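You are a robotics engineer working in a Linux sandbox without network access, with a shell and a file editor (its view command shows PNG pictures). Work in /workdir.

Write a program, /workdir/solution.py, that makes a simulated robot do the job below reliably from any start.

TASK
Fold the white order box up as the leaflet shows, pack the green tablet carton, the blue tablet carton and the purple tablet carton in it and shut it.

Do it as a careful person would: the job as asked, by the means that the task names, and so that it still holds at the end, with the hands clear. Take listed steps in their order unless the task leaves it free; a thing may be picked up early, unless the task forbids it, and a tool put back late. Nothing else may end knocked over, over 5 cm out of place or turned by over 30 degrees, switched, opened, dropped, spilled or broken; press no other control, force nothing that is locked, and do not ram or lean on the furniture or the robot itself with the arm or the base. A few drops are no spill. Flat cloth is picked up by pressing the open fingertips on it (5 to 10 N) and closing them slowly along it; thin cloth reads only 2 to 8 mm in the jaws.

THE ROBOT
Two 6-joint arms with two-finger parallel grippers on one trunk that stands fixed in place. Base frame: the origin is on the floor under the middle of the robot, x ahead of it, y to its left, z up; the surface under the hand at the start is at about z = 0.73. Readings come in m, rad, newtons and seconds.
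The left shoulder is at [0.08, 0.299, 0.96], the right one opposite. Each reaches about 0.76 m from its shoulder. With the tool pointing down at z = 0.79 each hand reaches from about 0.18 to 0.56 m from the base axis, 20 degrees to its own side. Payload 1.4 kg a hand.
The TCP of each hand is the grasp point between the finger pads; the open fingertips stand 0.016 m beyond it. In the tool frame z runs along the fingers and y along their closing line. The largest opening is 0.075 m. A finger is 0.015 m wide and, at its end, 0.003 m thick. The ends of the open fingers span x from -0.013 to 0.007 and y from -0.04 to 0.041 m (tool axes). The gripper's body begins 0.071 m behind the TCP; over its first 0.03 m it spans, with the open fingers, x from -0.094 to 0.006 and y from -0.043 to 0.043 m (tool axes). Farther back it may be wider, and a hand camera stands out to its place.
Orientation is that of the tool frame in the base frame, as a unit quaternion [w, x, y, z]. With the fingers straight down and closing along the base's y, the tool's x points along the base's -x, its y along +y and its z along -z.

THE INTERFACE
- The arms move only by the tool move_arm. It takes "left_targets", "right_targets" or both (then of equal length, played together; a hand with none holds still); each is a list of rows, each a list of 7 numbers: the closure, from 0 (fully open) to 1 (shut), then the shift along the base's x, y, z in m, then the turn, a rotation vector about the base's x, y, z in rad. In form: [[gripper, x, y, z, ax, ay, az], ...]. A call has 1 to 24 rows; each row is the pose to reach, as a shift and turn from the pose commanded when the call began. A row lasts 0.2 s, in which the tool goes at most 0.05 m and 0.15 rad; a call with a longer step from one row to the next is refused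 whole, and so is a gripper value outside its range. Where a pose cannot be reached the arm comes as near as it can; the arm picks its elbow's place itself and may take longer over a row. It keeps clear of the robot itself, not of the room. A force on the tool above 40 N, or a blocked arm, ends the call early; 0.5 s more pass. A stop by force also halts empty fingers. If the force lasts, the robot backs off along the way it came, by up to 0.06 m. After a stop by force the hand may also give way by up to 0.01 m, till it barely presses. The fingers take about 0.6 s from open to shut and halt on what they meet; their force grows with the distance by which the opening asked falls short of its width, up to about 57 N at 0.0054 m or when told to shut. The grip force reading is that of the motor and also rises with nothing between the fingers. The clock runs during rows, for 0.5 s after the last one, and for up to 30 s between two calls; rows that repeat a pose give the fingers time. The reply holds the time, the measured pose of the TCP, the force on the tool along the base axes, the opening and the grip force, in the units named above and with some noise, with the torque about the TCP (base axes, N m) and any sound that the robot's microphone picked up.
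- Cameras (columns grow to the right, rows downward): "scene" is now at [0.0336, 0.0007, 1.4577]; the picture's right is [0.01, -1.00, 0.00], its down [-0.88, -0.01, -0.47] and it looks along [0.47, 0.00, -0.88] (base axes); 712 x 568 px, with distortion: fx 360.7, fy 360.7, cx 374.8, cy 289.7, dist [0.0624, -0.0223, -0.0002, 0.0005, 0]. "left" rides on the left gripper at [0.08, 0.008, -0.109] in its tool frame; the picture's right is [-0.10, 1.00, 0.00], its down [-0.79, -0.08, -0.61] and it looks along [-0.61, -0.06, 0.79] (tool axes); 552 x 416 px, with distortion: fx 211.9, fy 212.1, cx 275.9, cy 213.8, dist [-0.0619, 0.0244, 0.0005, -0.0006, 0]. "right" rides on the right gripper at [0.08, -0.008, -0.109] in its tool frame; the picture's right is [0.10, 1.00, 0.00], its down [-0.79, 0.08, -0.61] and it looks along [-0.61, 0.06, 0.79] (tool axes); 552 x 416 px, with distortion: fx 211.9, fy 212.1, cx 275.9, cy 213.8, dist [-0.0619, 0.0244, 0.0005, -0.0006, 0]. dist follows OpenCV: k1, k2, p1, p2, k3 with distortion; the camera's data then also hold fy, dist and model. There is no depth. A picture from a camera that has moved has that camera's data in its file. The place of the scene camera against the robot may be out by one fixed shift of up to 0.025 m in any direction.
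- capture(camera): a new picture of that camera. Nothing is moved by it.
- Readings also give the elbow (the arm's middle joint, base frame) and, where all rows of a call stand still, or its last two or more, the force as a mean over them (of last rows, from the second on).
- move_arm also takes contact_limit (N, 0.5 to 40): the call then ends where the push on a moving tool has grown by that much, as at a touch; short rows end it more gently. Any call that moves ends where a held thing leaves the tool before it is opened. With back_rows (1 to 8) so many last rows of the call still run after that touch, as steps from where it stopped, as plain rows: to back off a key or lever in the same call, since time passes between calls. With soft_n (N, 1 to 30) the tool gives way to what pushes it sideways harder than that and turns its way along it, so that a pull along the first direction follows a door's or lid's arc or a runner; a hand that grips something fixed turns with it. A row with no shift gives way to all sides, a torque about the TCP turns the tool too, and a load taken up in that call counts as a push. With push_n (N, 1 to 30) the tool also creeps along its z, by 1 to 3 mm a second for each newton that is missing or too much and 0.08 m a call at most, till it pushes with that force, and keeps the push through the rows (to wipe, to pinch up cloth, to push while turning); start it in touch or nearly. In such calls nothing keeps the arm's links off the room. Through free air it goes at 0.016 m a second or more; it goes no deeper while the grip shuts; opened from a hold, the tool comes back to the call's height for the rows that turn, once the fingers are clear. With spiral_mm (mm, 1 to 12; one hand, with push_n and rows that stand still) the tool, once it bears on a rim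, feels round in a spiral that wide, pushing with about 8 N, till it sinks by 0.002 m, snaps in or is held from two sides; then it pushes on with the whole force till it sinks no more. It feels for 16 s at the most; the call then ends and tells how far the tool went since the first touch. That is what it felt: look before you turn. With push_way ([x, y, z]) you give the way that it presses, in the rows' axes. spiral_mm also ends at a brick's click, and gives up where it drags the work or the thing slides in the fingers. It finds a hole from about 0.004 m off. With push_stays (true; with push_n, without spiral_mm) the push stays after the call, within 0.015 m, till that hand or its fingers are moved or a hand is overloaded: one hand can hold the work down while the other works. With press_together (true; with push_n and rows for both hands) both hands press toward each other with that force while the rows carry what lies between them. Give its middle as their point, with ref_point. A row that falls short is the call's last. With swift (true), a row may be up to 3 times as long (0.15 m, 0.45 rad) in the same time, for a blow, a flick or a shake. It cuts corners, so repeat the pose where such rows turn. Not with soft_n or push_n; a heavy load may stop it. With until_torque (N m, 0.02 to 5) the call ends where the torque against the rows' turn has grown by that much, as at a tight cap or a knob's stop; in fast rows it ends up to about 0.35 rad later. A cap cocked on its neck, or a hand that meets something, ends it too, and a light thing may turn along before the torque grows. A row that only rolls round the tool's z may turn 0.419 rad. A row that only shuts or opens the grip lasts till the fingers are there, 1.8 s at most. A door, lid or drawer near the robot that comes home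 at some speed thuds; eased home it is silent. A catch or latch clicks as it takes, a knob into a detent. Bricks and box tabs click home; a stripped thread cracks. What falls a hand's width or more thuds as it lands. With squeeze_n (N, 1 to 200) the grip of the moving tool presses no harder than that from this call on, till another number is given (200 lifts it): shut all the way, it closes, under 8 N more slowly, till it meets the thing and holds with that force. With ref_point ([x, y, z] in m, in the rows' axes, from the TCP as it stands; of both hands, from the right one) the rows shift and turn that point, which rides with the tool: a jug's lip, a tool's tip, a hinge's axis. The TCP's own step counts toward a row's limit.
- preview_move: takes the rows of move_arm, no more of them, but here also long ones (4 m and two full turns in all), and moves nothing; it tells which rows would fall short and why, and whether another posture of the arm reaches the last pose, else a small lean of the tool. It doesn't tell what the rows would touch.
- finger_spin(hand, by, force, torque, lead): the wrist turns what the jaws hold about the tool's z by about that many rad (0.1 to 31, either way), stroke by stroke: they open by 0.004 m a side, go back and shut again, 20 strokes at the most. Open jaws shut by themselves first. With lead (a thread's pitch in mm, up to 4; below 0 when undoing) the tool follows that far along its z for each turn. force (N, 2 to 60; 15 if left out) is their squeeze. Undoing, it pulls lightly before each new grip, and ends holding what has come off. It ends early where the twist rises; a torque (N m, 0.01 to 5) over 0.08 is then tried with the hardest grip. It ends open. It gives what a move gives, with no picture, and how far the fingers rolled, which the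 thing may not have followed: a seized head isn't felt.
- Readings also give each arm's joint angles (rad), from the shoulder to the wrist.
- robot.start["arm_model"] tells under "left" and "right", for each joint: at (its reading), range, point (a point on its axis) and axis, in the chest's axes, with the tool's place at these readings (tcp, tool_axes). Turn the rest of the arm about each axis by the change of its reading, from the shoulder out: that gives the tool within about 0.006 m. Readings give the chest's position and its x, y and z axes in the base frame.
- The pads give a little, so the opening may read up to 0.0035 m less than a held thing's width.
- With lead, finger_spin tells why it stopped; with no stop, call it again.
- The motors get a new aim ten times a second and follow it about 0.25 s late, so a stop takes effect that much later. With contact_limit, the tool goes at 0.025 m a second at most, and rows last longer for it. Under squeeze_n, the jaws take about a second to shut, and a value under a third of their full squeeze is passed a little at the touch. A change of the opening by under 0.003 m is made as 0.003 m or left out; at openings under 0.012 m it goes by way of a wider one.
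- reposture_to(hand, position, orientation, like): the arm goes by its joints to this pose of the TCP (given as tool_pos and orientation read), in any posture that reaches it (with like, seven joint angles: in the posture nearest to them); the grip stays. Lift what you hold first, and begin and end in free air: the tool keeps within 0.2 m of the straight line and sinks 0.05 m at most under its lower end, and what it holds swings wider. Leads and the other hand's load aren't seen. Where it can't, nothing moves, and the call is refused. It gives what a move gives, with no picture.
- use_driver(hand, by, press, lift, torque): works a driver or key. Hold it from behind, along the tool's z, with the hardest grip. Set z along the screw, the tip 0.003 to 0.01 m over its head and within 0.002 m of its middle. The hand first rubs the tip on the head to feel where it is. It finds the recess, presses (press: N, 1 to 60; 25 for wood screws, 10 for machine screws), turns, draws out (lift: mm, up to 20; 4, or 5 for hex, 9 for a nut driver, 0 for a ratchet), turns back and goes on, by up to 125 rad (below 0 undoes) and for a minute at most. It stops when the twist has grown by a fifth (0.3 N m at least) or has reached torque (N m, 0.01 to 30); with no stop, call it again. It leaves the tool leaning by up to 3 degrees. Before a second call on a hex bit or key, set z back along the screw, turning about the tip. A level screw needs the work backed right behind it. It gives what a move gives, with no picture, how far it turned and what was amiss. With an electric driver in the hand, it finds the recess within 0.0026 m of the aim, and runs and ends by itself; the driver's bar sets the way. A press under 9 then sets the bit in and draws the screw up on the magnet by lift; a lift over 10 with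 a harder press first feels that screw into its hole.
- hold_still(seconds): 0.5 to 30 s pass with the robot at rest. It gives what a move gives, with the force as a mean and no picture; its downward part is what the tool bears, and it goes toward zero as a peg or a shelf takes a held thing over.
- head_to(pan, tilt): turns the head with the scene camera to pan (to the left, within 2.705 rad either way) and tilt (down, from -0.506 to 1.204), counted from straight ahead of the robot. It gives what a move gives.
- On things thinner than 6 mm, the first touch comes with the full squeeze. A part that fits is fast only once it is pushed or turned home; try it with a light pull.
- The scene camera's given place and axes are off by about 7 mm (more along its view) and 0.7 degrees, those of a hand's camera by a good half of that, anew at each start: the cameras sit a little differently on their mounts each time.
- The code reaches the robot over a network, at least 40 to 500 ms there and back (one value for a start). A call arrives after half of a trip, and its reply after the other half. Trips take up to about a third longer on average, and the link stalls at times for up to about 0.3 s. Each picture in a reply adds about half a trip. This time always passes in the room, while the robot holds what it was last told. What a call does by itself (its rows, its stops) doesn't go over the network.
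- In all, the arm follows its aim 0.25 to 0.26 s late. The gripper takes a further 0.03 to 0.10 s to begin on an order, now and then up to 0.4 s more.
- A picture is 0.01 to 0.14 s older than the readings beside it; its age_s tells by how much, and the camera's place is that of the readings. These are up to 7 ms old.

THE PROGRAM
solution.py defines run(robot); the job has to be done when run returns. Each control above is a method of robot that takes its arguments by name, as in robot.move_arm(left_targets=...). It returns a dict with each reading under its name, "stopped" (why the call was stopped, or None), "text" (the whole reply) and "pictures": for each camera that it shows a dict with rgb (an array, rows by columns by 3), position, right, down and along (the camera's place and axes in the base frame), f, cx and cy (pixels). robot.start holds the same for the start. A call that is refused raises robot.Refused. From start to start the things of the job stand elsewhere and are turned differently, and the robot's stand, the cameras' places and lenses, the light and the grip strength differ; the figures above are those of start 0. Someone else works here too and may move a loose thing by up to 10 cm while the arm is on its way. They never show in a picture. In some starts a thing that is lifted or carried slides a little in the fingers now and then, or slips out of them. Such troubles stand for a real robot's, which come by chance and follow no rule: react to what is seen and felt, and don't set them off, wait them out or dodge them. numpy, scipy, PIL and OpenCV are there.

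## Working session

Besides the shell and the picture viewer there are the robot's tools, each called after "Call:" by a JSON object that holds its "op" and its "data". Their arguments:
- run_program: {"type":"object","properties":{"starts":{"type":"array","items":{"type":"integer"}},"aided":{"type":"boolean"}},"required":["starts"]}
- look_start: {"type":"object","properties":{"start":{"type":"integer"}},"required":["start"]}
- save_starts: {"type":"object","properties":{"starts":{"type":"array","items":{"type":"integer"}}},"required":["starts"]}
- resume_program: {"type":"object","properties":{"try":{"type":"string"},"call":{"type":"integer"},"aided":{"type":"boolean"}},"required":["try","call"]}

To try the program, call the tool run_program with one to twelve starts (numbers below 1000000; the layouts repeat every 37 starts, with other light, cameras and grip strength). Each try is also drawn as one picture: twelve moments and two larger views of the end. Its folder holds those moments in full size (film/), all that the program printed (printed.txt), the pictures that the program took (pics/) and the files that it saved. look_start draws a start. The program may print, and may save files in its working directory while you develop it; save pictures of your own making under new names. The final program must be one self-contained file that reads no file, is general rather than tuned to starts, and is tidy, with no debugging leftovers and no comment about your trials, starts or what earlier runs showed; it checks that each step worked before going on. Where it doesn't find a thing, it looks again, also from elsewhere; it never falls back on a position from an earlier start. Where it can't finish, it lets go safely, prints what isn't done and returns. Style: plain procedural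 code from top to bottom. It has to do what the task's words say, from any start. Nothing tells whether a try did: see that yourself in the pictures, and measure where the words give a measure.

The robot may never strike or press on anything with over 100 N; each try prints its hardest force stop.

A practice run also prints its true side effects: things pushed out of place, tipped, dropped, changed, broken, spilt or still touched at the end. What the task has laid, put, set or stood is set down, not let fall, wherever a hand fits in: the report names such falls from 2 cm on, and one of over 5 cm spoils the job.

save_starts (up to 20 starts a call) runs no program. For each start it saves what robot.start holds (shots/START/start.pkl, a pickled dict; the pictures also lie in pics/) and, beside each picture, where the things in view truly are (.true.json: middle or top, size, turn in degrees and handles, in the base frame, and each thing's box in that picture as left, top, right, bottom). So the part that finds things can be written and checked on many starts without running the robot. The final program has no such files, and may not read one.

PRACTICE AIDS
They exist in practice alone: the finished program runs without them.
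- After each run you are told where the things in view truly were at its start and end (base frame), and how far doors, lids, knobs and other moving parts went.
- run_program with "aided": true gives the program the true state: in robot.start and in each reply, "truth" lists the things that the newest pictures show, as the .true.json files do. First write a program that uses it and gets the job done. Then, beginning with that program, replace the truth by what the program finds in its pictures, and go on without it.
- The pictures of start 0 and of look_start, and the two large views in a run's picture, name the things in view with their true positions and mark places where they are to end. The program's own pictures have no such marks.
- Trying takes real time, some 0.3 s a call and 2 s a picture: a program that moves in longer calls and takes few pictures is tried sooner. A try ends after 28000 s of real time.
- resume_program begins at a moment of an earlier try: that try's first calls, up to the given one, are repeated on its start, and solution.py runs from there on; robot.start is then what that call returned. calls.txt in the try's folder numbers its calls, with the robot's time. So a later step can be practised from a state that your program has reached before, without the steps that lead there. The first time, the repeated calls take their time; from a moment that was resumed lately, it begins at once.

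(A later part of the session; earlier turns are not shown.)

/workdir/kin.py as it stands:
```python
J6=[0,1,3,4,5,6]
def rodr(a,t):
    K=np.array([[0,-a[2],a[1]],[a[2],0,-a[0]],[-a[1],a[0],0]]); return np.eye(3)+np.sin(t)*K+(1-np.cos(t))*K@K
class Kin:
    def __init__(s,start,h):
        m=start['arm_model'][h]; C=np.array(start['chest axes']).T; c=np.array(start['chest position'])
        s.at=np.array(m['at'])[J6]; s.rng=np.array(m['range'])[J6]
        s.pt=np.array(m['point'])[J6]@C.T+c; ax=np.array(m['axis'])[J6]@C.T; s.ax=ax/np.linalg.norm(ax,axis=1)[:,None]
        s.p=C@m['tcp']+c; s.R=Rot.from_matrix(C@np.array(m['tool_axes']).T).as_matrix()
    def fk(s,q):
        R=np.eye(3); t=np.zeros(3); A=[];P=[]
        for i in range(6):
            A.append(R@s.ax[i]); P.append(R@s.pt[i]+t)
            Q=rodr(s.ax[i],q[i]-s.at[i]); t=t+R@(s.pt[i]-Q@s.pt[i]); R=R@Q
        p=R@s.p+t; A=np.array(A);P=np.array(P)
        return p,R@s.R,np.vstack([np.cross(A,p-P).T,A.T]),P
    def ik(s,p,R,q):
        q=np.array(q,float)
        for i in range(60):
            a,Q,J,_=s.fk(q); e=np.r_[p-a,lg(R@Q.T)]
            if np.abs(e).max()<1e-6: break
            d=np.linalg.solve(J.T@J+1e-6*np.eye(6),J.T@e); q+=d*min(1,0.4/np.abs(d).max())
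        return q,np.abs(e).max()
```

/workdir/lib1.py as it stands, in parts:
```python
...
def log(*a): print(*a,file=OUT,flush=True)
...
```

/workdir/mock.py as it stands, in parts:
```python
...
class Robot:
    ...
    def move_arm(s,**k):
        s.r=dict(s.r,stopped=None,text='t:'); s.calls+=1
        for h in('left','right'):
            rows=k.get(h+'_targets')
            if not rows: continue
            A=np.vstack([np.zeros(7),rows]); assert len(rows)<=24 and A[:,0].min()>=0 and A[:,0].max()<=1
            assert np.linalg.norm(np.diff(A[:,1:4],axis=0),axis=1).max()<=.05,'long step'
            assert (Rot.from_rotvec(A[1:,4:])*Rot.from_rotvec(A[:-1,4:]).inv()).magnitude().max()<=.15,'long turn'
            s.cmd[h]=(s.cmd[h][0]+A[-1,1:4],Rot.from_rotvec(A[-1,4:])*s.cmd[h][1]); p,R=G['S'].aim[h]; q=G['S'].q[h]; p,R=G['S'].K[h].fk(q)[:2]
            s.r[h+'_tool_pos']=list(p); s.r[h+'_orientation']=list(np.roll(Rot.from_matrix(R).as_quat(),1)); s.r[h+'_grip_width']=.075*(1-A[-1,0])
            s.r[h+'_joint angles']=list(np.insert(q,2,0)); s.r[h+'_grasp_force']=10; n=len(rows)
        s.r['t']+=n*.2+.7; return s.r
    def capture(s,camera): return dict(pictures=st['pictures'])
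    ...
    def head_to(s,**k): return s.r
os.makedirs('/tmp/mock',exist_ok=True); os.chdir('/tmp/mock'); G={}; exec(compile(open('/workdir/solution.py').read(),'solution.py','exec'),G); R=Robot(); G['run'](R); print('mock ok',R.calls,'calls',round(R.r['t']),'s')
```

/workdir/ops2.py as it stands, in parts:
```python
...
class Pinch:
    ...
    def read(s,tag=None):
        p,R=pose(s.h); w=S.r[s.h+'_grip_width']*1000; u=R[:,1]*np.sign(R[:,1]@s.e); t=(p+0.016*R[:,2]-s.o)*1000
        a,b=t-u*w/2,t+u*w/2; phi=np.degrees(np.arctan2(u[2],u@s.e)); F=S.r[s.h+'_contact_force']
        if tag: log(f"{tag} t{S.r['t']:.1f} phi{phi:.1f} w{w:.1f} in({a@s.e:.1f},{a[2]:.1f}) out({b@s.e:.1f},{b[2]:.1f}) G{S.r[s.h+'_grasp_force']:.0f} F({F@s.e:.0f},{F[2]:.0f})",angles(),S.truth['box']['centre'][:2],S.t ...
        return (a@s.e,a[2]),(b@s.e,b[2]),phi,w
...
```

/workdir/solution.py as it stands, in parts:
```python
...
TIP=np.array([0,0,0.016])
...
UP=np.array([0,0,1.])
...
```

Call:
{"op": "run_program", "data": {"starts": [4,10,13], "aided": true}}

```text
start 4: the program ran to its end; ended at 142 s after 115 calls; force stops 0; side effects: order box is still touched; picture: runs/022_start4/film.png
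truly, at the start (base frame, m): white order box middle [0.359, 0.01, 0.731], turned -93.0 degrees; green tablet carton middle [0.303, 0.261, 0.738], turned -142.0 degrees; white order box inside top [0.361, 0.01, 0.733], turned -93.0 degrees; blue tablet carton middle [0.516, 0.186, 0.738], turned -15.0 degrees; purple tablet carton middle [0.472, -0.189, 0.738], turned 132.0 degrees; white order box right front ear middle [0.275, -0.093, 0.731], turned to -0.0 degrees (shut 90.0, open 0.0); white order box right side middle [0.354, -0.097, 0.731], turned to 0.0 degrees (shut 90.0, open 0.0); white order box right back ear middle [0.43, -0.1, 0.731], turned to 0.0 degrees (shut 90.0, open 0.0); white order box front wall middle [0.282, 0.014, 0.731], turned to -0.0 degrees (shut 90.0, open 0.0); white order box wall top middle [0.258, 0.015, 0.731], turned to -0.0 degrees (shut 90.0, open 0.0); white order box inner wall middle [0.234, 0.016, 0.731], turned to 0.0 degrees (shut 90.0, open 0.0); white order box back wall middle [0.436, 0.006, 0.731], turned to -0.0 degrees (shut 90.0, open 0.0); white order box left front ear middle [0.286, 0.121, 0.731], turned to -0.0 degrees (shut 90.0, open 0.0); white order box left side middle [0.364, 0.117, 0.731], turned to 0.0 degrees (shut 90.0, open 0.0); white order box right lid wing middle [0.506, -0.094, 0.731], turned to 0.0 degrees (shut 90.0, open 0.0); white order box lid middle [0.508, 0.003, 0.731], turned to -0.0 degrees (shut 90.0, open 0.0)
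truly, at the end (base frame, m): white order box middle [0.359, 0.013, 0.731], turned -93.0 degrees; green tablet carton middle [0.303, 0.261, 0.738], turned -142.0 degrees; white order box inside top [0.361, 0.013, 0.733], turned -93.0 degrees; blue tablet carton middle [0.516, 0.186, 0.738], turned -15.0 degrees; purple tablet carton middle [0.472, -0.189, 0.738], turned 132.0 degrees; white order box right side middle [0.355, -0.094, 0.731], turned to 0.0 degrees (shut 90.0, open 0.0); white order box left side middle [0.364, 0.12, 0.732], turned to 0.1 degrees (shut 90.0, open 0.0); white order box right front ear middle [0.276, -0.09, 0.732], turned to 0.0 degrees (shut 90.0, open 0.0); white order box front wall middle [0.282, 0.016, 0.732], turned to 0.0 degrees (shut 90.0, open 0.0); white order box back wall middle [0.437, 0.009, 0.731], turned to 0.1 degrees (shut 90.0, open 0.0); white order box right back ear middle [0.431, -0.097, 0.732], turned to 0.1 degrees (shut 90.0, open 0.0); white order box left front ear middle [0.285, 0.123, 0.732], turned to 0.0 degrees (shut 90.0, open 0.0); white order box left back ear middle [0.441, 0.116, 0.732], turned to 0.1 degrees (shut 90.0, open 0.0); white order box wall top middle [0.258, 0.017, 0.732], turned to -0.0 degrees (shut 90.0, open 0.0); white order box inner wall middle [0.235, 0.018, 0.732], turned to -0.0 degrees (shut 90.0, open 0.0); white order box lid middle [0.509, 0.006, 0.732], turned to -0.1 degrees (shut 90.0, open 0.0)
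truly, parts that move: white order box right front ear turns from 90 (shut) to 0 (open) degrees: -0 at the start, -0 to -0 on the way, 0 at the end; white order box right side turns from 90 (shut) to 0 (open) degrees: 0 at the start, 0 to 10.4 on the way, 0 at the end; white order box right back ear turns from 90 (shut) to 0 (open) degrees: 0 at the start, 0 to 0.1 on the way, 0.1 at the end; white order box front wall turns from 90 (shut) to 0 (open) degrees: -0 at the start, -0 to -0 on the way, 0 at the end; white order box wall top turns from 90 (shut) to 0 (open) degrees: -0 at the start, -0 to -0 on the way, -0 at the end; white order box inner wall turns from 90 (shut) to 0 (open) degrees: 0 at the start, 0 to 0 on the way, -0 at the end; white order box back wall turns from 90 (shut) to 0 (open) degrees: -0 at the start, -0 to 0.1 on the way, 0.1 at the end; white order box left front ear turns from 90 (shut) to 0 (open) degrees: -0 at the start, -0 to -0 on the way, 0 at the end

start 10: the program ran to its end; ended at 136 s after 103 calls; force stops 0; side effects: order box lid is still touched; picture: runs/022_start10/film.png
truly, at the start (base frame, m): white order box middle [0.471, -0.092, 0.731], turned 96.0 degrees; green tablet carton middle [0.333, 0.162, 0.738], turned -123.0 degrees; white order box inside top [0.469, -0.092, 0.733], turned 96.0 degrees; blue tablet carton middle [0.219, 0.185, 0.738], turned 126.0 degrees; purple tablet carton middle [0.344, -0.271, 0.738], turned -149.0 degrees; white order box left back ear middle [0.407, -0.206, 0.731], turned to 0.0 degrees (shut 90.0, open 0.0); white order box left lid wing middle [0.331, -0.205, 0.731], turned to 0.0 degrees (shut 90.0, open 0.0); white order box left side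 middle [0.483, -0.198, 0.731], turned to 0.0 degrees (shut 90.0, open 0.0); white order box back wall middle [0.394, -0.1, 0.731], turned to -0.0 degrees (shut 90.0, open 0.0); white order box lid middle [0.323, -0.108, 0.731], turned to -0.0 degrees (shut 90.0, open 0.0); white order box right back ear middle [0.383, 0.006, 0.731], turned to 0.0 degrees (shut 90.0, open 0.0); white order box right side middle [0.459, 0.015, 0.731], turned to 0.0 degrees (shut 90.0, open 0.0); grooved post middle [0.343, -0.474, 0.794], turned -90.0 degrees; white order box right lid wing middle [0.309, -0.012, 0.731], turned to 0.0 degrees (shut 90.0, open 0.0); white order box lid flap middle [0.256, -0.116, 0.731], turned to 0.0 degrees (shut 90.0, open 0.0); white order box left front ear middle [0.561, -0.189, 0.731], turned to -0.0 degrees (shut 90.0, open 0.0)
truly, at the end (base frame, m): white order box middle [0.474, -0.095, 0.732], turned 97.0 degrees; green tablet carton middle [0.333, 0.162, 0.738], turned -123.0 degrees; white order box inside top [0.472, -0.095, 0.733], turned 97.0 degrees; blue tablet carton middle [0.219, 0.185, 0.738], turned 126.0 degrees; purple tablet carton middle [0.345, -0.275, 0.738], turned -153.0 degrees; white order box left lid wing middle [0.334, -0.208, 0.732], turned to 0.4 degrees (shut 90.0, open 0.0); white order box lid middle [0.325, -0.112, 0.731], turned to 0.2 degrees (shut 90.0, open 0.0); white order box right lid wing middle [0.312, -0.016, 0.732], turned to 0.5 degrees (shut 90.0, open 0.0); white order box back wall middle [0.397, -0.103, 0.731], turned to -0.1 degrees (shut 90.0, open 0.0); white order box right back ear middle [0.385, 0.003, 0.732], turned to 0.0 degrees (shut 90.0, open 0.0); white order box left back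 ear middle [0.41, -0.209, 0.732], turned to -0.0 degrees (shut 90.0, open 0.0); white order box lid flap middle [0.258, -0.119, 0.731], turned to 0.1 degrees (shut 90.0, open 0.0); white order box right side middle [0.461, 0.012, 0.732], turned to 0.0 degrees (shut 90.0, open 0.0); white order box left side middle [0.486, -0.201, 0.732], turned to -0.0 degrees (shut 90.0, open 0.0); white order box front wall middle [0.55, -0.086, 0.732], turned to 0.0 degrees (shut 90.0, open 0.0); white order box left front ear middle [0.564, -0.192, 0.732], turned to -0.0 degrees (shut 90.0, open 0.0)
truly, parts that move: white order box left back ear turns from 90 (shut) to 0 (open) degrees: 0 at the start, 0 to 0 on the way, -0 at the end; white order box left lid wing turns from 90 (shut) to 0 (open) degrees: 0 at the start, -0.1 to 8.2 on the way, 0.4 at the end; white order box left side turns from 90 (shut) to 0 (open) degrees: 0 at the start, 0 to 0 on the way, -0 at the end; white order box back wall turns from 90 (shut) to 0 (open) degrees: -0 at the start, -0.1 to -0 on the way, -0.1 at the end; white order box lid turns from 90 (shut) to 0 (open) degrees: -0 at the start, -0 to 0.2 on the way, 0.2 at the end; white order box right back ear turns from 90 (shut) to 0 (open) degrees: 0 at the start, 0 to 0 on the way, 0 at the end; white order box right side turns from 90 (shut) to 0 (open) degrees: 0 at the start, 0 to 0 on the way, 0 at the end; white order box right lid wing turns from 90 (shut) to 0 (open) degrees: 0 at the start, 0 to 0.5 on the way, 0.5 at the end

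start 13: the program ran to its end; ended at 137 s after 106 calls; force stops 0; side effects: order box lid is still touched; picture: runs/022_start13/film.png
truly, at the start (base frame, m): white order box middle [0.382, 0.03, 0.731], turned 170.0 degrees; green tablet carton middle [0.351, 0.243, 0.738], turned 105.0 degrees; white order box inside top [0.381, 0.028, 0.733], turned 170.0 degrees; blue tablet carton middle [0.487, 0.234, 0.738], turned -141.0 degrees; purple tablet carton middle [0.524, -0.239, 0.738], turned -83.0 degrees; white order box lid middle [0.356, -0.117, 0.731], turned to -0.0 degrees (shut 90.0, open 0.0); white order box inner wall middle [0.403, 0.152, 0.731], turned to 0.0 degrees (shut 90.0, open 0.0); white order box right lid wing middle [0.26, -0.103, 0.731], turned to 0.0 degrees (shut 90.0, open 0.0); white order box wall top middle [0.399, 0.129, 0.731], turned to -0.0 degrees (shut 90.0, open 0.0); white order box front wall middle [0.395, 0.106, 0.731], turned to -0.0 degrees (shut 90.0, open 0.0); white order box lid flap middle [0.344, -0.184, 0.731], turned to 0.0 degrees (shut 90.0, open 0.0); white order box right front ear middle [0.29, 0.126, 0.731], turned to -0.0 degrees (shut 90.0, open 0.0); white order box back wall middle [0.368, -0.046, 0.731], turned to -0.0 degrees (shut 90.0, open 0.0); white order box right back ear middle [0.263, -0.027, 0.731], turned to 0.0 degrees (shut 90.0, open 0.0); white order box left lid wing middle [0.451, -0.136, 0.731], turned to 0.0 degrees (shut 90.0, open 0.0); white order box right side middle [0.276, 0.048, 0.731], turned to 0.0 degrees (shut 90.0, open 0.0)
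truly, at the end (base frame, m): white order box middle [0.389, 0.032, 0.732], turned 167.0 degrees; green tablet carton middle [0.351, 0.243, 0.738], turned 105.0 degrees; white order box inside top [0.389, 0.03, 0.733], turned 167.0 degrees; blue tablet carton middle [0.487, 0.234, 0.738], turned -141.0 degrees; purple tablet carton middle [0.524, -0.239, 0.738], turned -83.0 degrees; white order box back wall middle [0.373, -0.044, 0.731], turned to -0.2 degrees (shut 90.0, open 0.0); white order box lid flap middle [0.342, -0.18, 0.732], turned to 1.0 degrees (shut 90.0, open 0.0); white order box lid middle [0.357, -0.114, 0.731], turned to 0.3 degrees (shut 90.0, open 0.0); white order box left back ear middle [0.477, -0.066, 0.732], turned to 0.0 degrees (shut 90.0, open 0.0); white order box right back ear middle [0.268, -0.02, 0.732], turned to 0.0 degrees (shut 90.0, open 0.0); white order box left lid wing middle [0.451, -0.138, 0.732], turned to 0.5 degrees (shut 90.0, open 0.0); white order box right lid wing middle [0.262, -0.096, 0.732], turned to 0.4 degrees (shut 90.0, open 0.0); white order box left side middle [0.494, 0.008, 0.732], turned to 0.0 degrees (shut 90.0, open 0.0); white order box right side middle [0.285, 0.055, 0.732], turned to -0.0 degrees (shut 90.0, open 0.0); white order box front wall middle [0.406, 0.107, 0.732], turned to -0.0 degrees (shut 90.0, open 0.0); white order box wall top middle [0.411, 0.13, 0.732], turned to -0.0 degrees (shut 90.0, open 0.0)
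truly, parts that move: white order box lid turns from 90 (shut) to 0 (open) degrees: -0 at the start, -0 to 3 on the way, 0.3 at the end; white order box inner wall turns from 90 (shut) to 0 (open) degrees: 0 at the start, 0 to 0 on the way, 0 at the end; white order box right lid wing turns from 90 (shut) to 0 (open) degrees: 0 at the start, 0 to 0.4 on the way, 0.4 at the end; white order box wall top turns from 90 (shut) to 0 (open) degrees: -0 at the start, -0 to -0 on the way, -0 at the end; white order box front wall turns from 90 (shut) to 0 (open) degrees: -0 at the start, -0 to -0 on the way, -0 at the end; white order box lid flap turns from 90 (shut) to 0 (open) degrees: 0 at the start, -0.1 to 2.3 on the way, 1 at the end; white order box right front ear turns from 90 (shut) to 0 (open) degrees: -0 at the start, -0 to -0 on the way, -0 at the end; white order box back wall turns from 90 (shut) to 0 (open) degrees: -0 at the start, -0.2 to -0 on the way, -0.2 at the end
```

```bash
cd /workdir && for n in 4 10 13; do cut -c1-200 runs/022_start$n/log.txt; done
```

```text
park t 2.3 box [0.359, 0.01, 0.731] -93.0 0 
phi-10 lean0 N7: z0 -0.3 at 41.1,0.1 -> [40.8  4.7] th 6 6
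phi-10 lean0 N13: z0 -0.4 at 38.7,0.2 -> [38.6  1. ] th 1 1
phi-25 lean0 N7: z0 -1.8 at 39.4,-1.2 -> [23.6 12.5] th 0 0
phi-25 lean0 N13: z0 -1.7 at 37.6,-0.9 -> [37.   3.8] th 6 6
phi-10 lean14 N7: z0 -1.2 at 40.0,-1.1 -> [39.4  6.6] th 10 10
phi-10 lean14 N13: z0 -1.7 at 37.9,-0.6 -> [37.   5.5] th 8 8
phi-25 lean14 N7: z0 -3.5 at 38.8,-2.8 -> [38.2  3.5] th 8 8
phi-25 lean14 N13: z0 -3.3 at 37.2,-2.2 -> [36.7  1.8] th 5 5
phi-10 lean28 N7: z0 -2.5 at 39.5,-1.9 -> [38.8  3.6] th 7 7
phi-10 lean28 N13: z0 -2.3 at 36.9,-1.9 -> [36.4  2.5] th 5 5
phi-25 lean28 N7: z0 -4.3 at 38.6,-3.7 -> [ 6.2 22.8] th 0 0
phi-25 lean28 N13: z0 -4.5 at 36.3,-3.2 -> [35.2  4.2] th 10 10
 t 142.1 box [0.359, 0.013, 0.731] -93.0 0 
park t 1.8 box [0.471, -0.092, 0.731] 96.0 0 
phi-10 lean0 N7: z0 0.4 at 29.1,0.8 -> [29.  6.] th 8 8
phi-10 lean0 N13: z0 0.6 at 27.6,1.1 -> [27.3  3.9] th 5 5
phi-25 lean0 N7: z0 6.7 at 5.9,10.8 -> [-21.7  22. ] th 0 0
phi-25 lean0 N13: z0 5.9 at -19.6,17.7 -> [-72.2  27.4] th 0 0
phi-10 lean-8 N7: z0 2.1 at 29.0,2.7 -> [29.1  6.4] th 5 6
phi-10 lean-8 N13: z0 3.0 at 27.4,2.8 -> [27.2  4.4] th 2 3
phi-25 lean-8 N7: z0 5.0 at 0.2,10.9 -> [-33.1  23.1] th 0 0
phi-25 lean-8 N13: z0 3.7 at 27.3,5.0 -> [27.   8.9] th 7 7
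phi-10 lean8 N7: z0 0.2 at 29.2,0.5 -> [1.3 9.6] th 0 0
phi-10 lean8 N13: z0 -0.1 at 26.9,0.3 -> [-28.8  13. ] th 0 0
phi-25 lean8 N7: z0 1.1 at 28.3,1.9 -> [ 6.7 12.2] th 0 0
phi-25 lean8 N13: z0 0.7 at 26.7,2.4 -> [26.2  6.3] th 7 7
 t 136.1 box [0.474, -0.095, 0.732] 97.0 0 
park t 2.2 box [0.382, 0.03, 0.731] 170.0 0 
phi-10 lean0 N7: z0 -1.4 at 30.7,-1.2 -> [30.2  4.7] th 0 0
phi-10 lean0 N13: z0 -1.5 at 28.7,-1.1 -> [25.4  3.8] th 0 0
phi-25 lean0 N7: z0 -2.6 at 27.2,-2.5 -> [26.6  4. ] th 1 1
phi-25 lean0 N13: z0 -2.5 at 25.4,-1.6 -> [24.4  2.3] th 1 1
phi-10 lean14 N7: z0 -0.8 at 26.6,-0.6 -> [25.9  6.4] th 1 1
phi-10 lean14 N13: z0 -0.7 at 24.7,1.0 -> [23.8  8.3] th 2 2
phi-25 lean14 N7: z0 -2.6 at 39.4,-1.9 -> [ 7.  18.6] th 1 1
phi-25 lean14 N13: z0 -2.4 at 24.8,-0.9 -> [24.2  5. ] th 2 2
phi-10 lean28 N7: z0 0.2 at 25.8,0.8 -> [24.8  7.8] th 1 1
phi-10 lean28 N13: z0 -0.2 at 23.5,1.0 -> [22.6  7.6] th 0 0
phi-25 lean28 N7: z0 -1.6 at 40.3,-1.3 -> [ 7.2 23.7] th 1 1
phi-25 lean28 N13: z0 -1.6 at -21.1,23.6 -> [-79.5  40.8] th 1 1
 t 136.5 box [0.389, 0.032, 0.732] 167.0 0 fl=1
```

```bash
cd /workdir && python3 - <<'E'
import pickle,numpy as np
np.set_printoptions(precision=4,suppress=True,linewidth=200)
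from scipy.spatial.transform import Rotation as Rot
def lg(R): return Rot.from_matrix(R).as_rotvec()
exec(open('kin.py').read())
for n,h in((4,'right'),(10,'right'),(10,'left')):
    st=pickle.load(open(f'shots/{n}/start.pkl','rb')); k=Kin(st,h); p,R,J,P=k.fk([0,0,0,0,np.pi/2,0])
    print(n,h,'at',k.at,'\nrng',k.rng.T,'\npoints\n',P.T,'\naxes\n',J[3:],'\ntcp',p,'\n',R)
E
```

```text
4 right at [0.5665 0.3091 1.5055 1.328  1.5603 0.554 ] 
rng [[-2.5831 -1.5359  0.0349 -1.5359  0.0349 -2.0595]
 [ 3.0194  2.0595  3.0543  1.5359  3.1067  2.0595]] 
points
 [[ 0.0599  0.08    0.0799  0.0198 -0.0197  0.0197]
 [-0.3    -0.3    -0.3    -0.3    -0.2999 -0.3   ]
 [ 0.919   0.9599  1.2239  1.4689  1.5429  1.5782]] 
axes
 [[ 0.      0.      0.      0.      1.      0.    ]
 [ 0.      1.      1.      1.     -0.     -0.0001]
 [ 1.      0.      0.     -0.      0.      1.    ]] 
tcp [ 0.0638 -0.3     1.7091] 
 [[ 1.      0.0001  0.    ]
 [-0.0001  1.     -0.0001]
 [-0.      0.0001  1.    ]]
10 right at [0.1452 0.4012 1.497  1.2439 1.5668 0.1398] 
rng [[-2.5831 -1.5359  0.0349 -1.5359  0.0349 -2.0595]
 [ 3.0194  2.0595  3.0543  1.5359  3.1067  2.0595]] 
points
 [[ 0.0599  0.0799  0.0799  0.0198 -0.0197  0.0198]
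 [-0.3    -0.3    -0.3    -0.3    -0.3    -0.3   ]
 [ 0.9189  0.9598  1.2238  1.4687  1.5427  1.578 ]] 
axes
 [[ 0.      0.      0.      0.      1.      0.    ]
 [ 0.      1.      1.      1.     -0.     -0.0001]
 [ 1.      0.      0.     -0.      0.      1.    ]] 
tcp [ 0.0638 -0.3     1.7091] 
 [[ 1.      0.0001  0.    ]
 [-0.0001  1.     -0.0001]
 [-0.      0.0001  1.    ]]
10 left at [0.3901 0.3918 1.5041 1.2397 1.5794 0.3807] 
rng [[-2.5831 -1.5359  0.0349 -1.5359  0.0349 -2.0595]
 [ 3.0194  2.0595  3.0543  1.5359  3.1067  2.0595]] 
points
 [[ 0.0599  0.0799  0.0799  0.0199 -0.0196  0.0199]
 [ 0.3     0.3     0.2999  0.3     0.3     0.3   ]
 [ 0.9189  0.9598  1.2238  1.4688  1.5429  1.5781]] 
axes
 [[ 0.     -0.0001 -0.0001 -0.0001 -1.      0.    ]
 [ 0.      1.      1.      1.     -0.0001 -0.0001]
 [-1.      0.      0.      0.     -0.0001 -1.    ]] 
tcp [0.0638 0.3    1.7091] 
 [[ 1.     -0.0002 -0.0001]
 [ 0.0002  1.      0.    ]
 [ 0.0001 -0.      1.    ]]
```

```bash
cd /workdir && cat > an3.py <<'E'
import pickle,sys,numpy as np
from scipy.spatial.transform import Rotation as Rot
np.set_printoptions(precision=3,suppress=True,linewidth=220)
def lg(R): return Rot.from_matrix(R).as_rotvec()
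exec(open('kin.py').read())
L=pickle.load(open(sys.argv[1]+'/log.pkl','rb')); h=sys.argv[2]; K=Kin(L[0],h); t0,t1=map(float,sys.argv[3:5])
for r in L:
    if 'args' not in r or h+'_targets' not in r['args'] or not t0<=r['t']<=t1: continue
    q=r[h+'_orientation']; p,R=np.array(r[h+'_tool_pos']),Rot.from_quat(np.roll(q,-1)).as_matrix(); q0=np.array(r[h+'_joint angles'])[J6]
    qm=K.ik(p,R,q0)[0]; qc=K.ik(*r['cmd'][h],q0)[0]; qa=K.ik(*r['aim'][h],q0)[0]; s=pickle.loads(r['snap'])
    print(f"{r['t']:6.1f} c-m",((qc-qm)*1000).round().astype(int),'a-m',((qa-qm)*1000).round().astype(int),'s',s['s'][h].round(1),'FF',s['F'][h].round(0),'F',r[h+'_contact_force'])
print(s['x'][h].T)
E
python3 an3.py runs/022_start4 right 14 38
```

```text
  14.3 c-m [  0   5   9 -32 -16  17] a-m [ -4 -21  23 -19  -9   4] s [ 1.  1. -1. -1. -1.  1.] FF [0. 0. 0.] F [-2.0, -1.3, 0.1]
  15.4 c-m [  0   9  15 -26 -14  10] a-m [-1 -4 10 -1  1 -7] s [ 1.  1.  1. -1. -1.  1.] FF [0. 0. 0.] F [-0.4, 0.0, 0.5]
  16.2 c-m [  0 -24  10 -11  -2 -11] a-m [ 0 -1 -2 14  0  3] s [ 0.4 -1.   1.  -1.   0.2 -1. ] FF [0. 0. 0.] F [1.6, 1.3, -1.3]
  17.0 c-m [  0 -26   7   7   3  16] a-m [  0  -2  -1 -12   1   3] s [ 0.1 -1.  -1.   1.   0.6  1. ] FF [0. 0. 0.] F [0.5, 0.1, 0.3]
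  17.7 c-m [ -1 -26   8 -21   4  14] a-m [ 0 -1  1 -3 -1 -2] s [ 0.3 -1.  -1.  -1.   1.   1. ] FF [0. 0. 0.] F [1.1, 0.7, -1.2]
  19.3 c-m [  0  35   5 -16  14   9] a-m [  1   5 -15  21   0  -2] s [ 0.3  1.   1.  -1.   1.   1. ] FF [ 0.  0. -5.] F [-0.2, -0.8, 5.6]
  20.7 c-m [ 31  21 -31 -73 -85  43] a-m [  6  13 -22  22  13   0] s [ 1.  1. -1.  1.  1.  1.] FF [ 0.  7. -2.] F [-1.5, -8.4, 2.9]
  22.4 c-m [ 32 -38 -37 -44 -86  43] a-m [  8  -5 -26  43  10   1] s [ 1. -1. -1.  1.  1.  1.] FF [ 0.  7. -1.] F [1.0, -6.4, -2.9]
  23.6 c-m [ 32 -38 -36 -44 -86  43] a-m [  8  -5 -26  42  10   0] s [ 1. -1. -1.  1.  1.  1.] FF [ 0.  7. -1.] F [0.3, -7.2, -3.2]
  24.8 c-m [  0 -28  14  -1  -8 -10] a-m [ 2 -2  3 13  6  1] s [-1.  -1.   1.  -0.5 -1.  -1. ] FF [0. 0. 0.] F [1.9, 0.6, -0.9]
  25.5 c-m [  0  11  17 -17  -9   0] a-m [ 2  2  6  3  6 11] s [-1.  1.  1. -1. -1. -1.] FF [0. 0. 0.] F [-0.4, -0.3, 1.2]
  26.3 c-m [-1 14 17  6  7 10] a-m [-1  3  2 -2  2 -5] s [0.6 1.  1.  1.  1.  1. ] FF [0. 0. 0.] F [0.2, -0.2, 1.1]
  27.1 c-m [ -1  13  20 -21   6  -9] a-m [ 0  0  4 -7 -1 -5] s [-0.3  1.   1.  -0.6  1.  -1. ] FF [0. 0. 0.] F [-0.2, 0.1, 1.0]
  28.7 c-m [  0  32  23 -30  15 -11] a-m [ 2 -1 -5  7 -1  0] s [-0.3  1.   1.  -1.   1.  -1. ] FF [ 0.  0. -5.] F [0.6, -0.3, 6.3]
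  30.4 c-m [  52   10  -39 -161 -163   68] a-m [  6   9 -15  18  26   2] s [ 1.  1. -1.  1.  1.  1.] FF [ 1. 13. -2.] F [-1.9, -12.8, 2.1]
  32.2 c-m [  53  -46  -53 -119 -164   71] a-m [  9 -13 -32  55  14   7] s [ 1. -1. -1.  1.  1.  1.] FF [ 1. 12. -2.] F [0.5, -11.5, -2.5]
  33.4 c-m [  52  -46  -51 -121 -166   70] a-m [  8 -13 -30  53  13   6] s [ 1. -1. -1.  1.  1.  1.] FF [ 1. 12. -2.] F [0.5, -13.1, -1.5]
  34.9 c-m [ -2 -21   8 -11 -14 -15] a-m [  0   4 -11  10   0  -8] s [-1. -1.  1. -1. -1. -1.] FF [0. 0. 0.] F [2.2, 0.8, -0.6]
  36.1 c-m [ -4 -24  12 -25 -35 -13] a-m [ -3   1  -7  -5 -21  -5] s [-1. -1.  1. -1. -1. -1.] FF [0. 0. 0.] F [2.3, 0.3, -0.8]
  36.9 c-m [ -4  -7  -1 -16 -20  -8] a-m [ 0  2 -9  8 12  2] s [-1.  -0.2 -1.  -1.  -1.  -1. ] FF [0. 0. 0.] F [0.0, -0.5, -0.4]
  37.7 c-m [ -1  15 -10  14  14  12] a-m [  2   2 -11   7   7   1] s [-0.6  1.  -1.   1.   1.   1. ] FF [0. 0. 0.] F [-0.8, -0.3, 1.3]
[[-0.002 -0.005  0.003 -0.003 -0.006  0.001]
 [ 0.002  0.019  0.009  0.016  0.018  0.01 ]]
```

```bash
cd /workdir && cat > lib2.py <<'E'
import numpy as np, cv2, pickle, time
from scipy.spatial.transform import Rotation as Rot
np.set_printoptions(precision=4,suppress=True,linewidth=200)
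LOG=[]; OUT=open('log.txt','w')
def log(*a): print(*a,file=OUT,flush=True)
class S: pass
SNAP=('cmd','aim','q','s','x','P','truth','mem')
RESUME=None
#RES
HANDS=('left','right'); UP=np.array([0,0,1.]); TABLE=0.73
DOWN=np.diag([-1.,1,-1]); TIP=np.array([0,0,0.016])
KP=np.array([80,80,80,10,10,10.])
BASE={'left':np.array([0.06,0.3,0.96]),'right':np.array([0.06,-0.3,0.96])}
WRIST=np.array([0.044,0,0.1662]); UPPER=0.264; FORE=np.hypot(0.06,0.245); BEND=np.arctan2(0.06,0.245); HAND=0.074
LO=np.array([-2.5,-1.536,0.3,-1.536,-1.536,-2.06]); HI=np.array([2.5,2.06,3.05,1.536,1.536,2.06])
def rv(v): return Rot.from_rotvec(v).as_matrix()
def lg(R): return Rot.from_matrix(R).as_rotvec()
def sind(a): return np.sin(np.radians(a))
def cosd(a): return np.cos(np.radians(a))
def dot(a,b): return (a*b).sum(-1)
def ik(h,p,R):
    z=R[...,2]; W=p-R@WRIST-BASE[h]; az=np.arctan2(W[...,1],W[...,0])
    u=np.stack([np.cos(az),np.sin(az),0*az],-1); n=np.cross(UP,u)
    psi=np.arctan2(dot(z,u),z[...,2])%(2*np.pi); a=np.cos(psi)[...,None]*u-np.sin(psi)[...,None]*UP
    r=dot(W,u)-0.02-HAND*np.sin(psi); e=W[...,2]-HAND*np.cos(psi)
    c=(r*r+e*e-UPPER**2-FORE**2)/(2*UPPER*FORE); b=np.arccos(np.clip(c,-1,1))
    q2=np.arctan2(r,e)-np.arctan2(FORE*np.sin(b),UPPER+FORE*np.cos(b)); q3=b+BEND
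    return np.stack([az,q2,q3,psi-q2-q3,-np.arcsin(np.clip(dot(z,n),-1,1)),np.arctan2(dot(R[...,0],np.cross(z,a)),dot(R[...,0],a))],-1)
def fk(h,q):
    u=np.array([np.cos(q[0]),np.sin(q[0]),0]); n=np.cross(UP,u); way=lambda t:np.sin(t)*u+np.cos(t)*UP
    psi=q[1]+q[2]+q[3]; a=way(psi+np.pi/2); z=np.cos(q[4])*way(psi)-np.sin(q[4])*n
    x=np.cos(q[5])*a+np.sin(q[5])*np.cross(z,a); R=np.stack([x,np.cross(z,x),z],1)
    P=np.cumsum([BASE[h],0.02*u,UPPER*way(q[1]),FORE*way(q[1]+q[2]-BEND),HAND*way(psi),0*u],0)
    p=P[5]+R@WRIST; A=np.array([UP,n,n,n,a,z])
    return p,R,np.vstack([np.cross(A,p-P).T,A.T]),P
def margin(q): return np.minimum(q-LO,HI-q).min(-1)
def pose(h,r=None):
    r=r or S.r; return np.array(r[h+'_tool_pos']),Rot.from_quat(np.roll(r[h+'_orientation'],-1)).as_matrix()
def width(h): return S.r[h+'_grip_width']*1000
def grip(h): return S.r[h+'_grasp_force']
def init(robot):
    S.robot=robot; S.r=robot.start; S.truth={}; S.mem={}
    S.cmd={h:pose(h) for h in HANDS}; S.aim={h:(*pose(h),min(75,width(h)),np.zeros(6)) for h in HANDS}
    S.q={h:ik(h,*pose(h)) for h in HANDS}; S.s={h:np.zeros(6) for h in HANDS}
    S.x={h:np.array([[0,d] for d in(.004,.02,.014,.018,.012,.012)]) for h in HANDS}
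    S.P={h:np.array([np.diag([.004**2,.005**2])]*6) for h in HANDS}
    for k,v in (pickle.loads(RESUME) if RESUME else {}).items(): setattr(S,k,v)
    note(S.r,'start')
def note(r,what,**k):
    if 'left_tool_pos' in r: S.r=r
    for t in r.get('truth',[]) or []: S.truth[t['name'].replace('white order box','').strip() or 'box']=t
    LOG.append(dict(snap=pickle.dumps({k:getattr(S,k) for k in SNAP}),what=what,cmd=dict(S.cmd),aim=dict(S.aim),**k,**{k:v for k,v in r.items() if k not in('pictures',)}))
def save(): pickle.dump(LOG,open('log.pkl','wb'))
def way(point,R,w,F=(0,0,0),at=TIP):
    "waypoint: the tool's point `at` is at `point` and pushes with F"
    o=R@at; F=np.array(F,float); return (point-o,R,w,np.r_[F,np.cross(o,F)])
def move(left=None,right=None,step=0.025,astep=0.10,free=False,fresh=False,**kw):
    P={h:w for h,w in(('left',left),('right',right)) if w}
    rows={h:[] for h in P}; cur={h:S.aim[h] for h in P}
    for i in range(len(next(iter(P.values())))):
        nx={h:P[h][i] for h in P}; turn={h:lg(nx[h][1]@cur[h][1].T) for h in P}
        n=max(int(max(np.linalg.norm(nx[h][0]-cur[h][0])/step,np.linalg.norm(turn[h])/astep,np.linalg.norm((nx[h][3]-cur[h][3])*[1/4,1/4,1/7,2.5,2.5,2.5]))-1e-9)+1 for h in P)
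        for h in P:
            for k in np.arange(1,n+1)/n: rows[h].append((cur[h][0]+(nx[h][0]-cur[h][0])*k,rv(turn[h]*k)@cur[h][1],nx[h][2],cur[h][3]+(nx[h][3]-cur[h][3])*k))
        cur=nx
    N=len(next(iter(rows.values())))
    for a in range(0,N,24):
        args={};last={};q0={h:ik(h,*pose(h)) for h in P}
        for h in P:
            out=[]
            if fresh and a==0: S.q[h]=q0[h]
            for p,R,w,F in rows[h][a:a+24]:
                q=ik(h,p,R)
                if margin(q)<0: log('UNREACH',h,p,q.round(2)); raise RuntimeError('unreachable')
                S.s[h]=np.clip(S.s[h]+(q-S.q[h])/0.001,-1,1); S.q[h]=q
                qc=q+S.x[h][:,0]+S.x[h][:,1]*S.s[h]+fk(h,q)[2].T@F/KP; pc,Rc,_,_=fk(h,qc)
                out.append([float(np.clip(1-w/75,0,1)),*map(float,pc-S.cmd[h][0]),*map(float,lg(Rc@S.cmd[h][1].T))]); last[h]=(pc,Rc,qc,(p,R,w,F))
            args[h+'_targets']=out
        r=S.robot.move_arm(**args,**kw); S.r=r
        for h in P:
            pc,Rc,qc,S.aim[h]=last[h]; q=ik(h,*pose(h)); S.cmd[h]=(pc,Rc)
            if free and not r['stopped'] and 'out of reach' not in r['text']:
                for j in range(6):
                    S.P[h][j]+=np.diag([.0015**2,.001**2])
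                    if abs(S.s[h][j])>.99 and ((q[j]-q0[h][j])*S.s[h][j]>0.002 or (S.q[h][j]-q[j])*S.s[h][j]>0):
                        H=np.array([1,S.s[h][j]]); Pj=S.P[h][j]; k=Pj@H/(H@Pj@H+.002**2)
                        S.x[h][j]+=k*(qc[j]-q[j]-H@S.x[h][j]); S.P[h][j]=Pj-np.outer(k,H@Pj)
        for h in HANDS:
            if r['stopped'] or h+' hand out of reach' in r['text']: S.cmd[h]=pose(h); S.aim[h]=(*pose(h),S.aim[h][2],np.zeros(6)); S.q[h]=ik(h,*pose(h))
        note(r,('move',kw),args=args,free=free)
        extra=[l for l in r['text'].split('\n') if not l.startswith(('stops so far','stopped','t:','left_','right_','chest','head','left joints','right joints'))]
        if r['stopped'] or extra: log('   STOP',r['t'],(r['stopped'] or '')[:90],extra)
        if r['stopped'] or 'out of reach' in r['text']: break
    return r
def go(h,*ways,**kw): return move(**{h:list(ways)},**kw)
def shifted(h,d,w=None):
    p,R,w0,F=S.aim[h]; return (p+d,R,w0 if w is None else w,0*F)
def settle(h,tol=0.0015,n=2):
    for i in range(n):
        if np.linalg.norm(pose(h)[0]-S.aim[h][0])<tol: break
        go(h,S.aim[h],free=True,fresh=True)
def cap(c='scene'):
    r=S.robot.capture(camera=c); note(r,'cap'); return r['pictures'][c]
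AB={'right side':'Rs','left side':'Ls','right front ear':'Rfe','left front ear':'Lfe','right back ear':'Rbe','left back ear':'Lbe','front wall':'fw','wall top':'wt','inner wall':'iw','back wall':'bw','lid':'lid','right lid wing':'Rw','left lid wing':'Lw','lid flap':'fl'}
def angles(): return ' '.join(f"{a}={S.truth[n]['now']:.0f}" for n,a in AB.items() if n in S.truth and abs(S.truth[n]['now'])>1.5)
def th(n): return round(S.truth[n]['now'])
def state(tag=''):
    b=S.truth['box']; log(tag,'t',S.r['t'],'box',b['centre'],b['yaw'],b.get('tilt'),angles())
def boxframe():
    b=S.truth['box']; a=np.radians(b['yaw']); return np.array([*b['centre'][:2],0.73]),rv([0,0,a])
def B(x,y,z):
    c,R=boxframe(); return c+R@np.array([x,y,z])/1000
def V(x,y,z=0): return boxframe()[1]@np.array([x,y,z])
def tool(z,x):
    z=np.array(z,float); z/=np.linalg.norm(z); x=np.array(x,float); x-=z*(x@z); x/=np.linalg.norm(x)
    return np.stack([x,np.cross(z,x),z],1)
PARK={'left':np.array([0.33,0.3,0.92]),'right':np.array([0.33,-0.3,0.92])}
def other(h): return 'left' if h=='right' else 'right'
def park(*hs):
    move(**{h:[(PARK[h],DOWN,75,np.zeros(6))] for h in hs},free=True); cap()
def run(robot):
    init(robot)
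    try: main()
    except Exception:
        import traceback; log(traceback.format_exc()[-700:])
    finally: save()
E
cat > mk.py <<'E'
import sys,pickle,py_compile,glob
# mk.py a.py,b.py [try time]   -> builds solution.py; with try+time embeds the state and prints the call number
s=open('lib2.py').read()+''.join(open(f).read() for f in sys.argv[1].split(','))
if len(sys.argv)>2:
    d=glob.glob('runs/'+sys.argv[2]+'*')[0]; t=float(sys.argv[3])
    L=[r for r in pickle.load(open(d+'/log.pkl','rb')) if abs(r.get('t',-9)-t)<0.051]
    s=s.replace('#RES','RESUME='+repr(L[-1]['snap']))
    print([l for l in open(d+'/calls.txt') if abs(float(l.split()[1])-t)<0.3])
open('solution.py','w').write(s); py_compile.compile('solution.py',doraise=True)
E
python3 - <<'E'
s=open('/workdir/mock.py').read()
s=s.replace("p,R=G['S'].aim[h]; q=G['S'].q[h]; p,R=G['S'].K[h].fk(q)[:2]","q=G['S'].q[h]; p,R=G['fk'](h,q)[:2]")
s=s.replace("print('mock ok'","print(open('log.txt').read()[-600:] if 'Traceback' in open('log.txt').read() or 'Error' in open('log.txt').read() else 'mock ok'")
open('/workdir/mock.py','w').write(s)
E
cat > ops3.py <<'E'
FLAPS={'right side':((86.5,0),(1,0),41),'left side':((-86.5,0),(-1,0),41),'right lid wing':((82,150),(1,0),30),'left lid wing':((-82,150),(-1,0),30),'lid flap':((0,200.6),(0,1),33),'inner wall':((0,-101),(0,-1),43.5)}
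class Hinge:
    # r outward (mm), z up (mm); phi>0: top of tool leans inward; lean>0: top of tool toward its camera side
    def __init__(s,h,name,cam,lean=0):
        s.h=h; s.name=name; s.cam=cam; s.lean=lean; s.L=FLAPS[name][2]; s.locate()
    def locate(s):
        at,out,_=FLAPS[s.name]; s.o=B(*at,0); s.e=V(*out); s.x=s.cam*np.cross(UP,s.e)
    def R(s,phi): return tool(sind(phi)*s.e-cosd(phi)*UP,s.x)@rv([0,-np.radians(s.lean),0])
    def off(s,y): return np.array([0.005 if s.lean>8 else -.004 if s.lean<-8 else 0,y/1000*np.sign(s.R(0)[:,1]@s.e),0.016])
    def row(s,r,z,phi,w,F=(0,0),side=1,load=None,g=None):
        R=s.R(phi); p=s.o+(r*s.e+z*UP)/1000-R@s.off(side*w/2); o=s.off((side if load is None else load)*w/2)
        return way(p+R@o,R,w if g is None else g,F[0]*s.e+F[1]*UP,o)
    def go(s,*rows,**kw): return go(s.h,*rows,**kw)
    def tip(s,side=1):
        p,R=pose(s.h); t=(p+R@s.off(side*width(s.h)/2)-s.o)*1000; return np.array([t@s.e,t[2]])
    def reach(s,rows): return min(margin(ik(s.h,r[0],r[1])) for r in rows)
    def pry_ok(s,top=30): return s.reach([s.row(s.L+7,z,-7,75) for z in(0,55)]+[s.row(-20,z,top,55,side=-1) for z in(0,15)])
    def pry(s,f=25,sq=12,top=30):
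        L=s.L; o=[]
        s.go(s.row(L+8,55,-7,75),free=True,squeeze_n=200); s.go(s.row(L+8,8,-7,75),free=True); settle(s.h)
        s.go(s.row(L+8,0,-7,75),s.row(L+8,0,-7,75,(0,-5)),step=0.005); z0=s.tip()[1]
        s.go(s.row(L+8,z0,-7,75,(0,-2)),s.row(L-5,z0,-7,75,(-1.5,-2)),step=0.004); r,z=s.tip(); o.append(f'z0 {z0:.1f} slid {r:.1f},{z:.1f}')
        s.go(s.row(r,z0,-2.3,75,(0,-f),load=0.5),squeeze_n=sq)
        s.go(*[s.row(r,z0,-2.3,w,(0,-f),load=l,g=g) for l,w,g in((0,73,71),(-.5,71,68),(-1,70,65))]); o.append(f'w{width(s.h):.0f} G{grip(s.h):.0f}')
        for a,b in((0,5),(7.5,15),(18,top)):
            ri=s.tip(-1)[0]; w=width(s.h); d=w-L if a==0 else d
            s.go(*[s.row(ri,z0+3,ph,w-(1+ph/15)*i*.6,(0,-f),side=-1,g=w-6-2.5*i) for i,ph in enumerate(np.linspace(a,b,4))]); o.append(f'[{b} th{th(s.name)} w{width(s.h):.0f} G{grip(s.h):.0f} ri{s.tip(-1)[0]:.0f}]')
        ri=s.tip(-1)[0]; s.go(s.row(ri,z0+3,top,75,(0,-f),side=-1),s.row(ri,z0+3,top,75,(0,-f),side=-1),s.row(ri,z0+3,8,75,(0,-f),side=-1),squeeze_n=200)
        ri=s.tip(-1)[0]; s.go(s.row(ri,z0+3,8,75,side=-1),s.row(ri,70,0,75,side=-1))
        log(s.name[:11],s.h[0],'x',s.o[:2].round(2),'cam',s.x[:2].round(1),'lean',s.lean,*o,'rest',th(s.name), '+'+str(th('wall top')) if s.name=='inner wall' else '')
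E
cat > e6.py <<'E'
def main():
    park('left','right'); n=0
    for name in FLAPS:
        opts=[]
        for h in HANDS:
            for cam in(1,-1):
                for lean in(0,12,24,-12,-24):
                    s=Hinge(h,name,cam,lean); p=s.o+s.e*(s.L+12)/1000
                    if min(np.linalg.norm(S.truth[c+' tablet carton']['centre'][:2]-p[:2]) for c in('green','blue','purple'))<0.055: continue
                    c=s.o+s.R(0)@[.08,0,-.125]
                    if s.pry_ok()>0.1 and min(c[0],p[0]-.03,s.o[0]-.05)>0.22: opts.append((abs(lean)-s.pry_ok(),h,cam,lean))
        if opts:
            _,h,cam,lean=min(opts); Hinge(h,name,cam,lean).pry(); park(h)
E
python3 mk.py ops3.py,e6.py; python3 - <<'E'
import os,pickle,numpy as np
os.chdir('/tmp/mock'); G={}; exec(open('/workdir/lib2.py').read(),G)
for r in pickle.load(open('/workdir/runs/022_start13/log.pkl','rb'))[5:60:12]:
  if 'left_tool_pos' in r:
    for h in ('left','right'):
        p,R=G['pose'](h,r); q=G['ik'](h,p,R); a,Q,J,P=G['fk'](h,q); print(h,q,r[h+'_joint angles'],np.abs(a-p).max(),np.abs(Q-R).max())
E
for n in 4 10 13 7 19 26 32 15; do python3 mock.py $n 2>&1 | tail -3;  cut -c1-60 /tmp/mock/log.txt; done
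```

```text
left [-0.6343  0.9597  1.548   0.2739  0.6177 -0.5711] [0.635, 0.958, 0.0, 1.55, 0.272, 0.955, 0.572] 1.1102230246251565e-16 2.220446049250313e-16
right [-0.0081  0.1898  1.8762  1.0775  0.     -0.0161] [-0.007, 0.19, 0.0, 1.876, 1.077, 1.571, -0.014] 1.1102230246251565e-16 3.950832716537178e-16
left [-0.6405  0.9838  1.5354  0.2764  0.616  -0.564 ] [0.641, 0.983, 0.0, 1.536, 0.276, 0.955, 0.564] 1.1102230246251565e-16 6.938893903907228e-16
right [ 0.2697  0.5528  2.0756  0.4389 -0.1606  0.4365] [0.271, 0.553, 0.0, 2.075, 0.438, 1.412, 0.436] 2.220446049250313e-16 1.6653345369377348e-16
left [-0.6362  0.9826  1.5373  0.2817  0.6167 -0.5645] [0.635, 0.983, 0.0, 1.536, 0.283, 0.953, 0.564] 1.1102230246251565e-16 6.453171330633722e-16
right [ 0.1217  0.5501  2.1928  0.2597 -0.4016  0.318 ] [0.122, 0.55, 0.0, 2.194, 0.258, 1.168, 0.318] 5.551115123125783e-17 3.3306690738754696e-16
left [-0.6341  0.9828  1.5368  0.2845  0.6183 -0.5639] [0.634, 0.983, 0.0, 1.536, 0.284, 0.951, 0.564] 1.1102230246251565e-16 4.787836793695988e-16
right [ 0.3182  0.3934  2.3154  0.1322 -0.0509  0.5063] [0.318, 0.393, 0.0, 2.316, 0.133, 1.518, 0.506] 1.1102230246251565e-16 3.885780586188048e-16
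left [-0.6341  0.9832  1.5359  0.285   0.6183 -0.564 ] [0.634, 0.983, 0.0, 1.538, 0.284, 0.951, 0.564] 1.1102230246251565e-16 1.1102230246251565e-16
right [ 0.3141  0.4375  2.3329  0.0882 -0.0401  0.5161] [0.314, 0.438, 0.0, 2.332, 0.091, 1.531, 0.515] 2.7755575615628914e-17 6.106226635438361e-16
RuntimeError: unreachable

 33 calls 59 s
right side r x [ 0.35 -0.08] cam [-1.   0.1] lean 0 z0 0.0 s
left side l x [0.36 0.1 ] cam [-1.   0.1] lean 0 z0 -0.0 sli
UNREACH right [ 0.5039 -0.0533  0.7556] [0.67 1.54 0.24 1.36
:.0f} G{grip(s.h):.0f} ri{s.tip(-1)[0]:.0f}]')
    ~~~~^^^^^^^^^^^^^^^^^^^^^^^^^^^^^^^^^^^^^^^^^^^^^^^^^^^^
  File "solution.py", line 139, in go
    def go(s,*rows,**kw): return go(s.h,*rows,**kw)
                                 ~~^^^^^^^^^^^^^^^^
  File "solution.py", line 95, in go
    def go(h,*ways,**kw): return move(**{h:list(ways)},**kw)
                                 ~~~~^^^^^^^^^^^^^^^^^^^^^^^
  File "solution.py", line 74, in move
    if margin(q)<0: log('UNREACH',h,p,q.round(2)); raise Run
                                                   ^^^^^^^^^
RuntimeError: unreachable

mock ok 37 calls 70 s
right side r x [ 0.46 -0.01] cam [-1.  -0.1] lean 12 z0 0.0 
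left side r x [ 0.48 -0.18] cam [-1.  -0.1] lean 0 z0 0.0 sl
right lid w r x [ 0.31 -0.03] cam [-1.  -0.1] lean 0 z0 0.0 
KeyError: 'left side'

 8 calls 15 s
le "solution.py", line 169, in main
    _,h,cam,lean=min(opts); Hinge(h,name,cam,lean).pry(); pa
                            ~~~~~~~~~~~~~~~~~~~~~~~~~~^^
  File "solution.py", line 153, in pry
    s.go(*[s.row(ri,z0+3,ph,w-(1+ph/15)*i*.6,(0,-f),side=-1,
                                                            
  File "solution.py", line 106, in th
    def th(n): return round(S.truth[n]['now'])
                            ~~~~~~~^^^
KeyError: 'left side'

mock ok 37 calls 70 s
right side r x [ 0.4  -0.15] cam [-1. -0.] lean 0 z0 0.0 sli
left side r x [0.4  0.03] cam [-1. -0.] lean 12 z0 0.0 slid 
right lid w r x [ 0.55 -0.14] cam [-1. -0.] lean 24 z0 0.0 s
mock ok 49 calls 91 s
right side r x [0.42 0.02] cam [-0.9 -0.3] lean 12 z0 0.0 sl
left side r x [ 0.48 -0.14] cam [-0.9 -0.3] lean 0 z0 -0.0 s
right lid w r x [ 0.28 -0.03] cam [-0.9 -0.3] lean -12 z0 0.
left lid wi r x [ 0.33 -0.19] cam [-0.9 -0.3] lean 0 z0 0.0 
mock ok 25 calls 51 s
right side l x [ 0.43 -0.08] cam [-0.9  0.4] lean 24 z0 0.0 
inner wall r x [0.37 0.04] cam [-0.4 -0.9] lean 12 z0 0.0 sl
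KeyError: 'right side'

 8 calls 15 s
e "solution.py", line 169, in main
    _,h,cam,lean=min(opts); Hinge(h,name,cam,lean).pry(); pa
                            ~~~~~~~~~~~~~~~~~~~~~~~~~~^^
  File "solution.py", line 153, in pry
    s.go(*[s.row(ri,z0+3,ph,w-(1+ph/15)*i*.6,(0,-f),side=-1,
                                                            
  File "solution.py", line 106, in th
    def th(n): return round(S.truth[n]['now'])
                            ~~~~~~~^^^
KeyError: 'right side'

KeyError: 'right lid wing'

 20 calls 38 s
right side r x [ 0.46 -0.17] cam [-0.4 -0.9] lean 0 z0 0.0 s
olution.py", line 169, in main
    _,h,cam,lean=min(opts); Hinge(h,name,cam,lean).pry(); pa
                            ~~~~~~~~~~~~~~~~~~~~~~~~~~^^
  File "solution.py", line 153, in pry
    s.go(*[s.row(ri,z0+3,ph,w-(1+ph/15)*i*.6,(0,-f),side=-1,
                                                            
  File "solution.py", line 106, in th
    def th(n): return round(S.truth[n]['now'])
                            ~~~~~~~^^^
KeyError: 'right lid wing'
```

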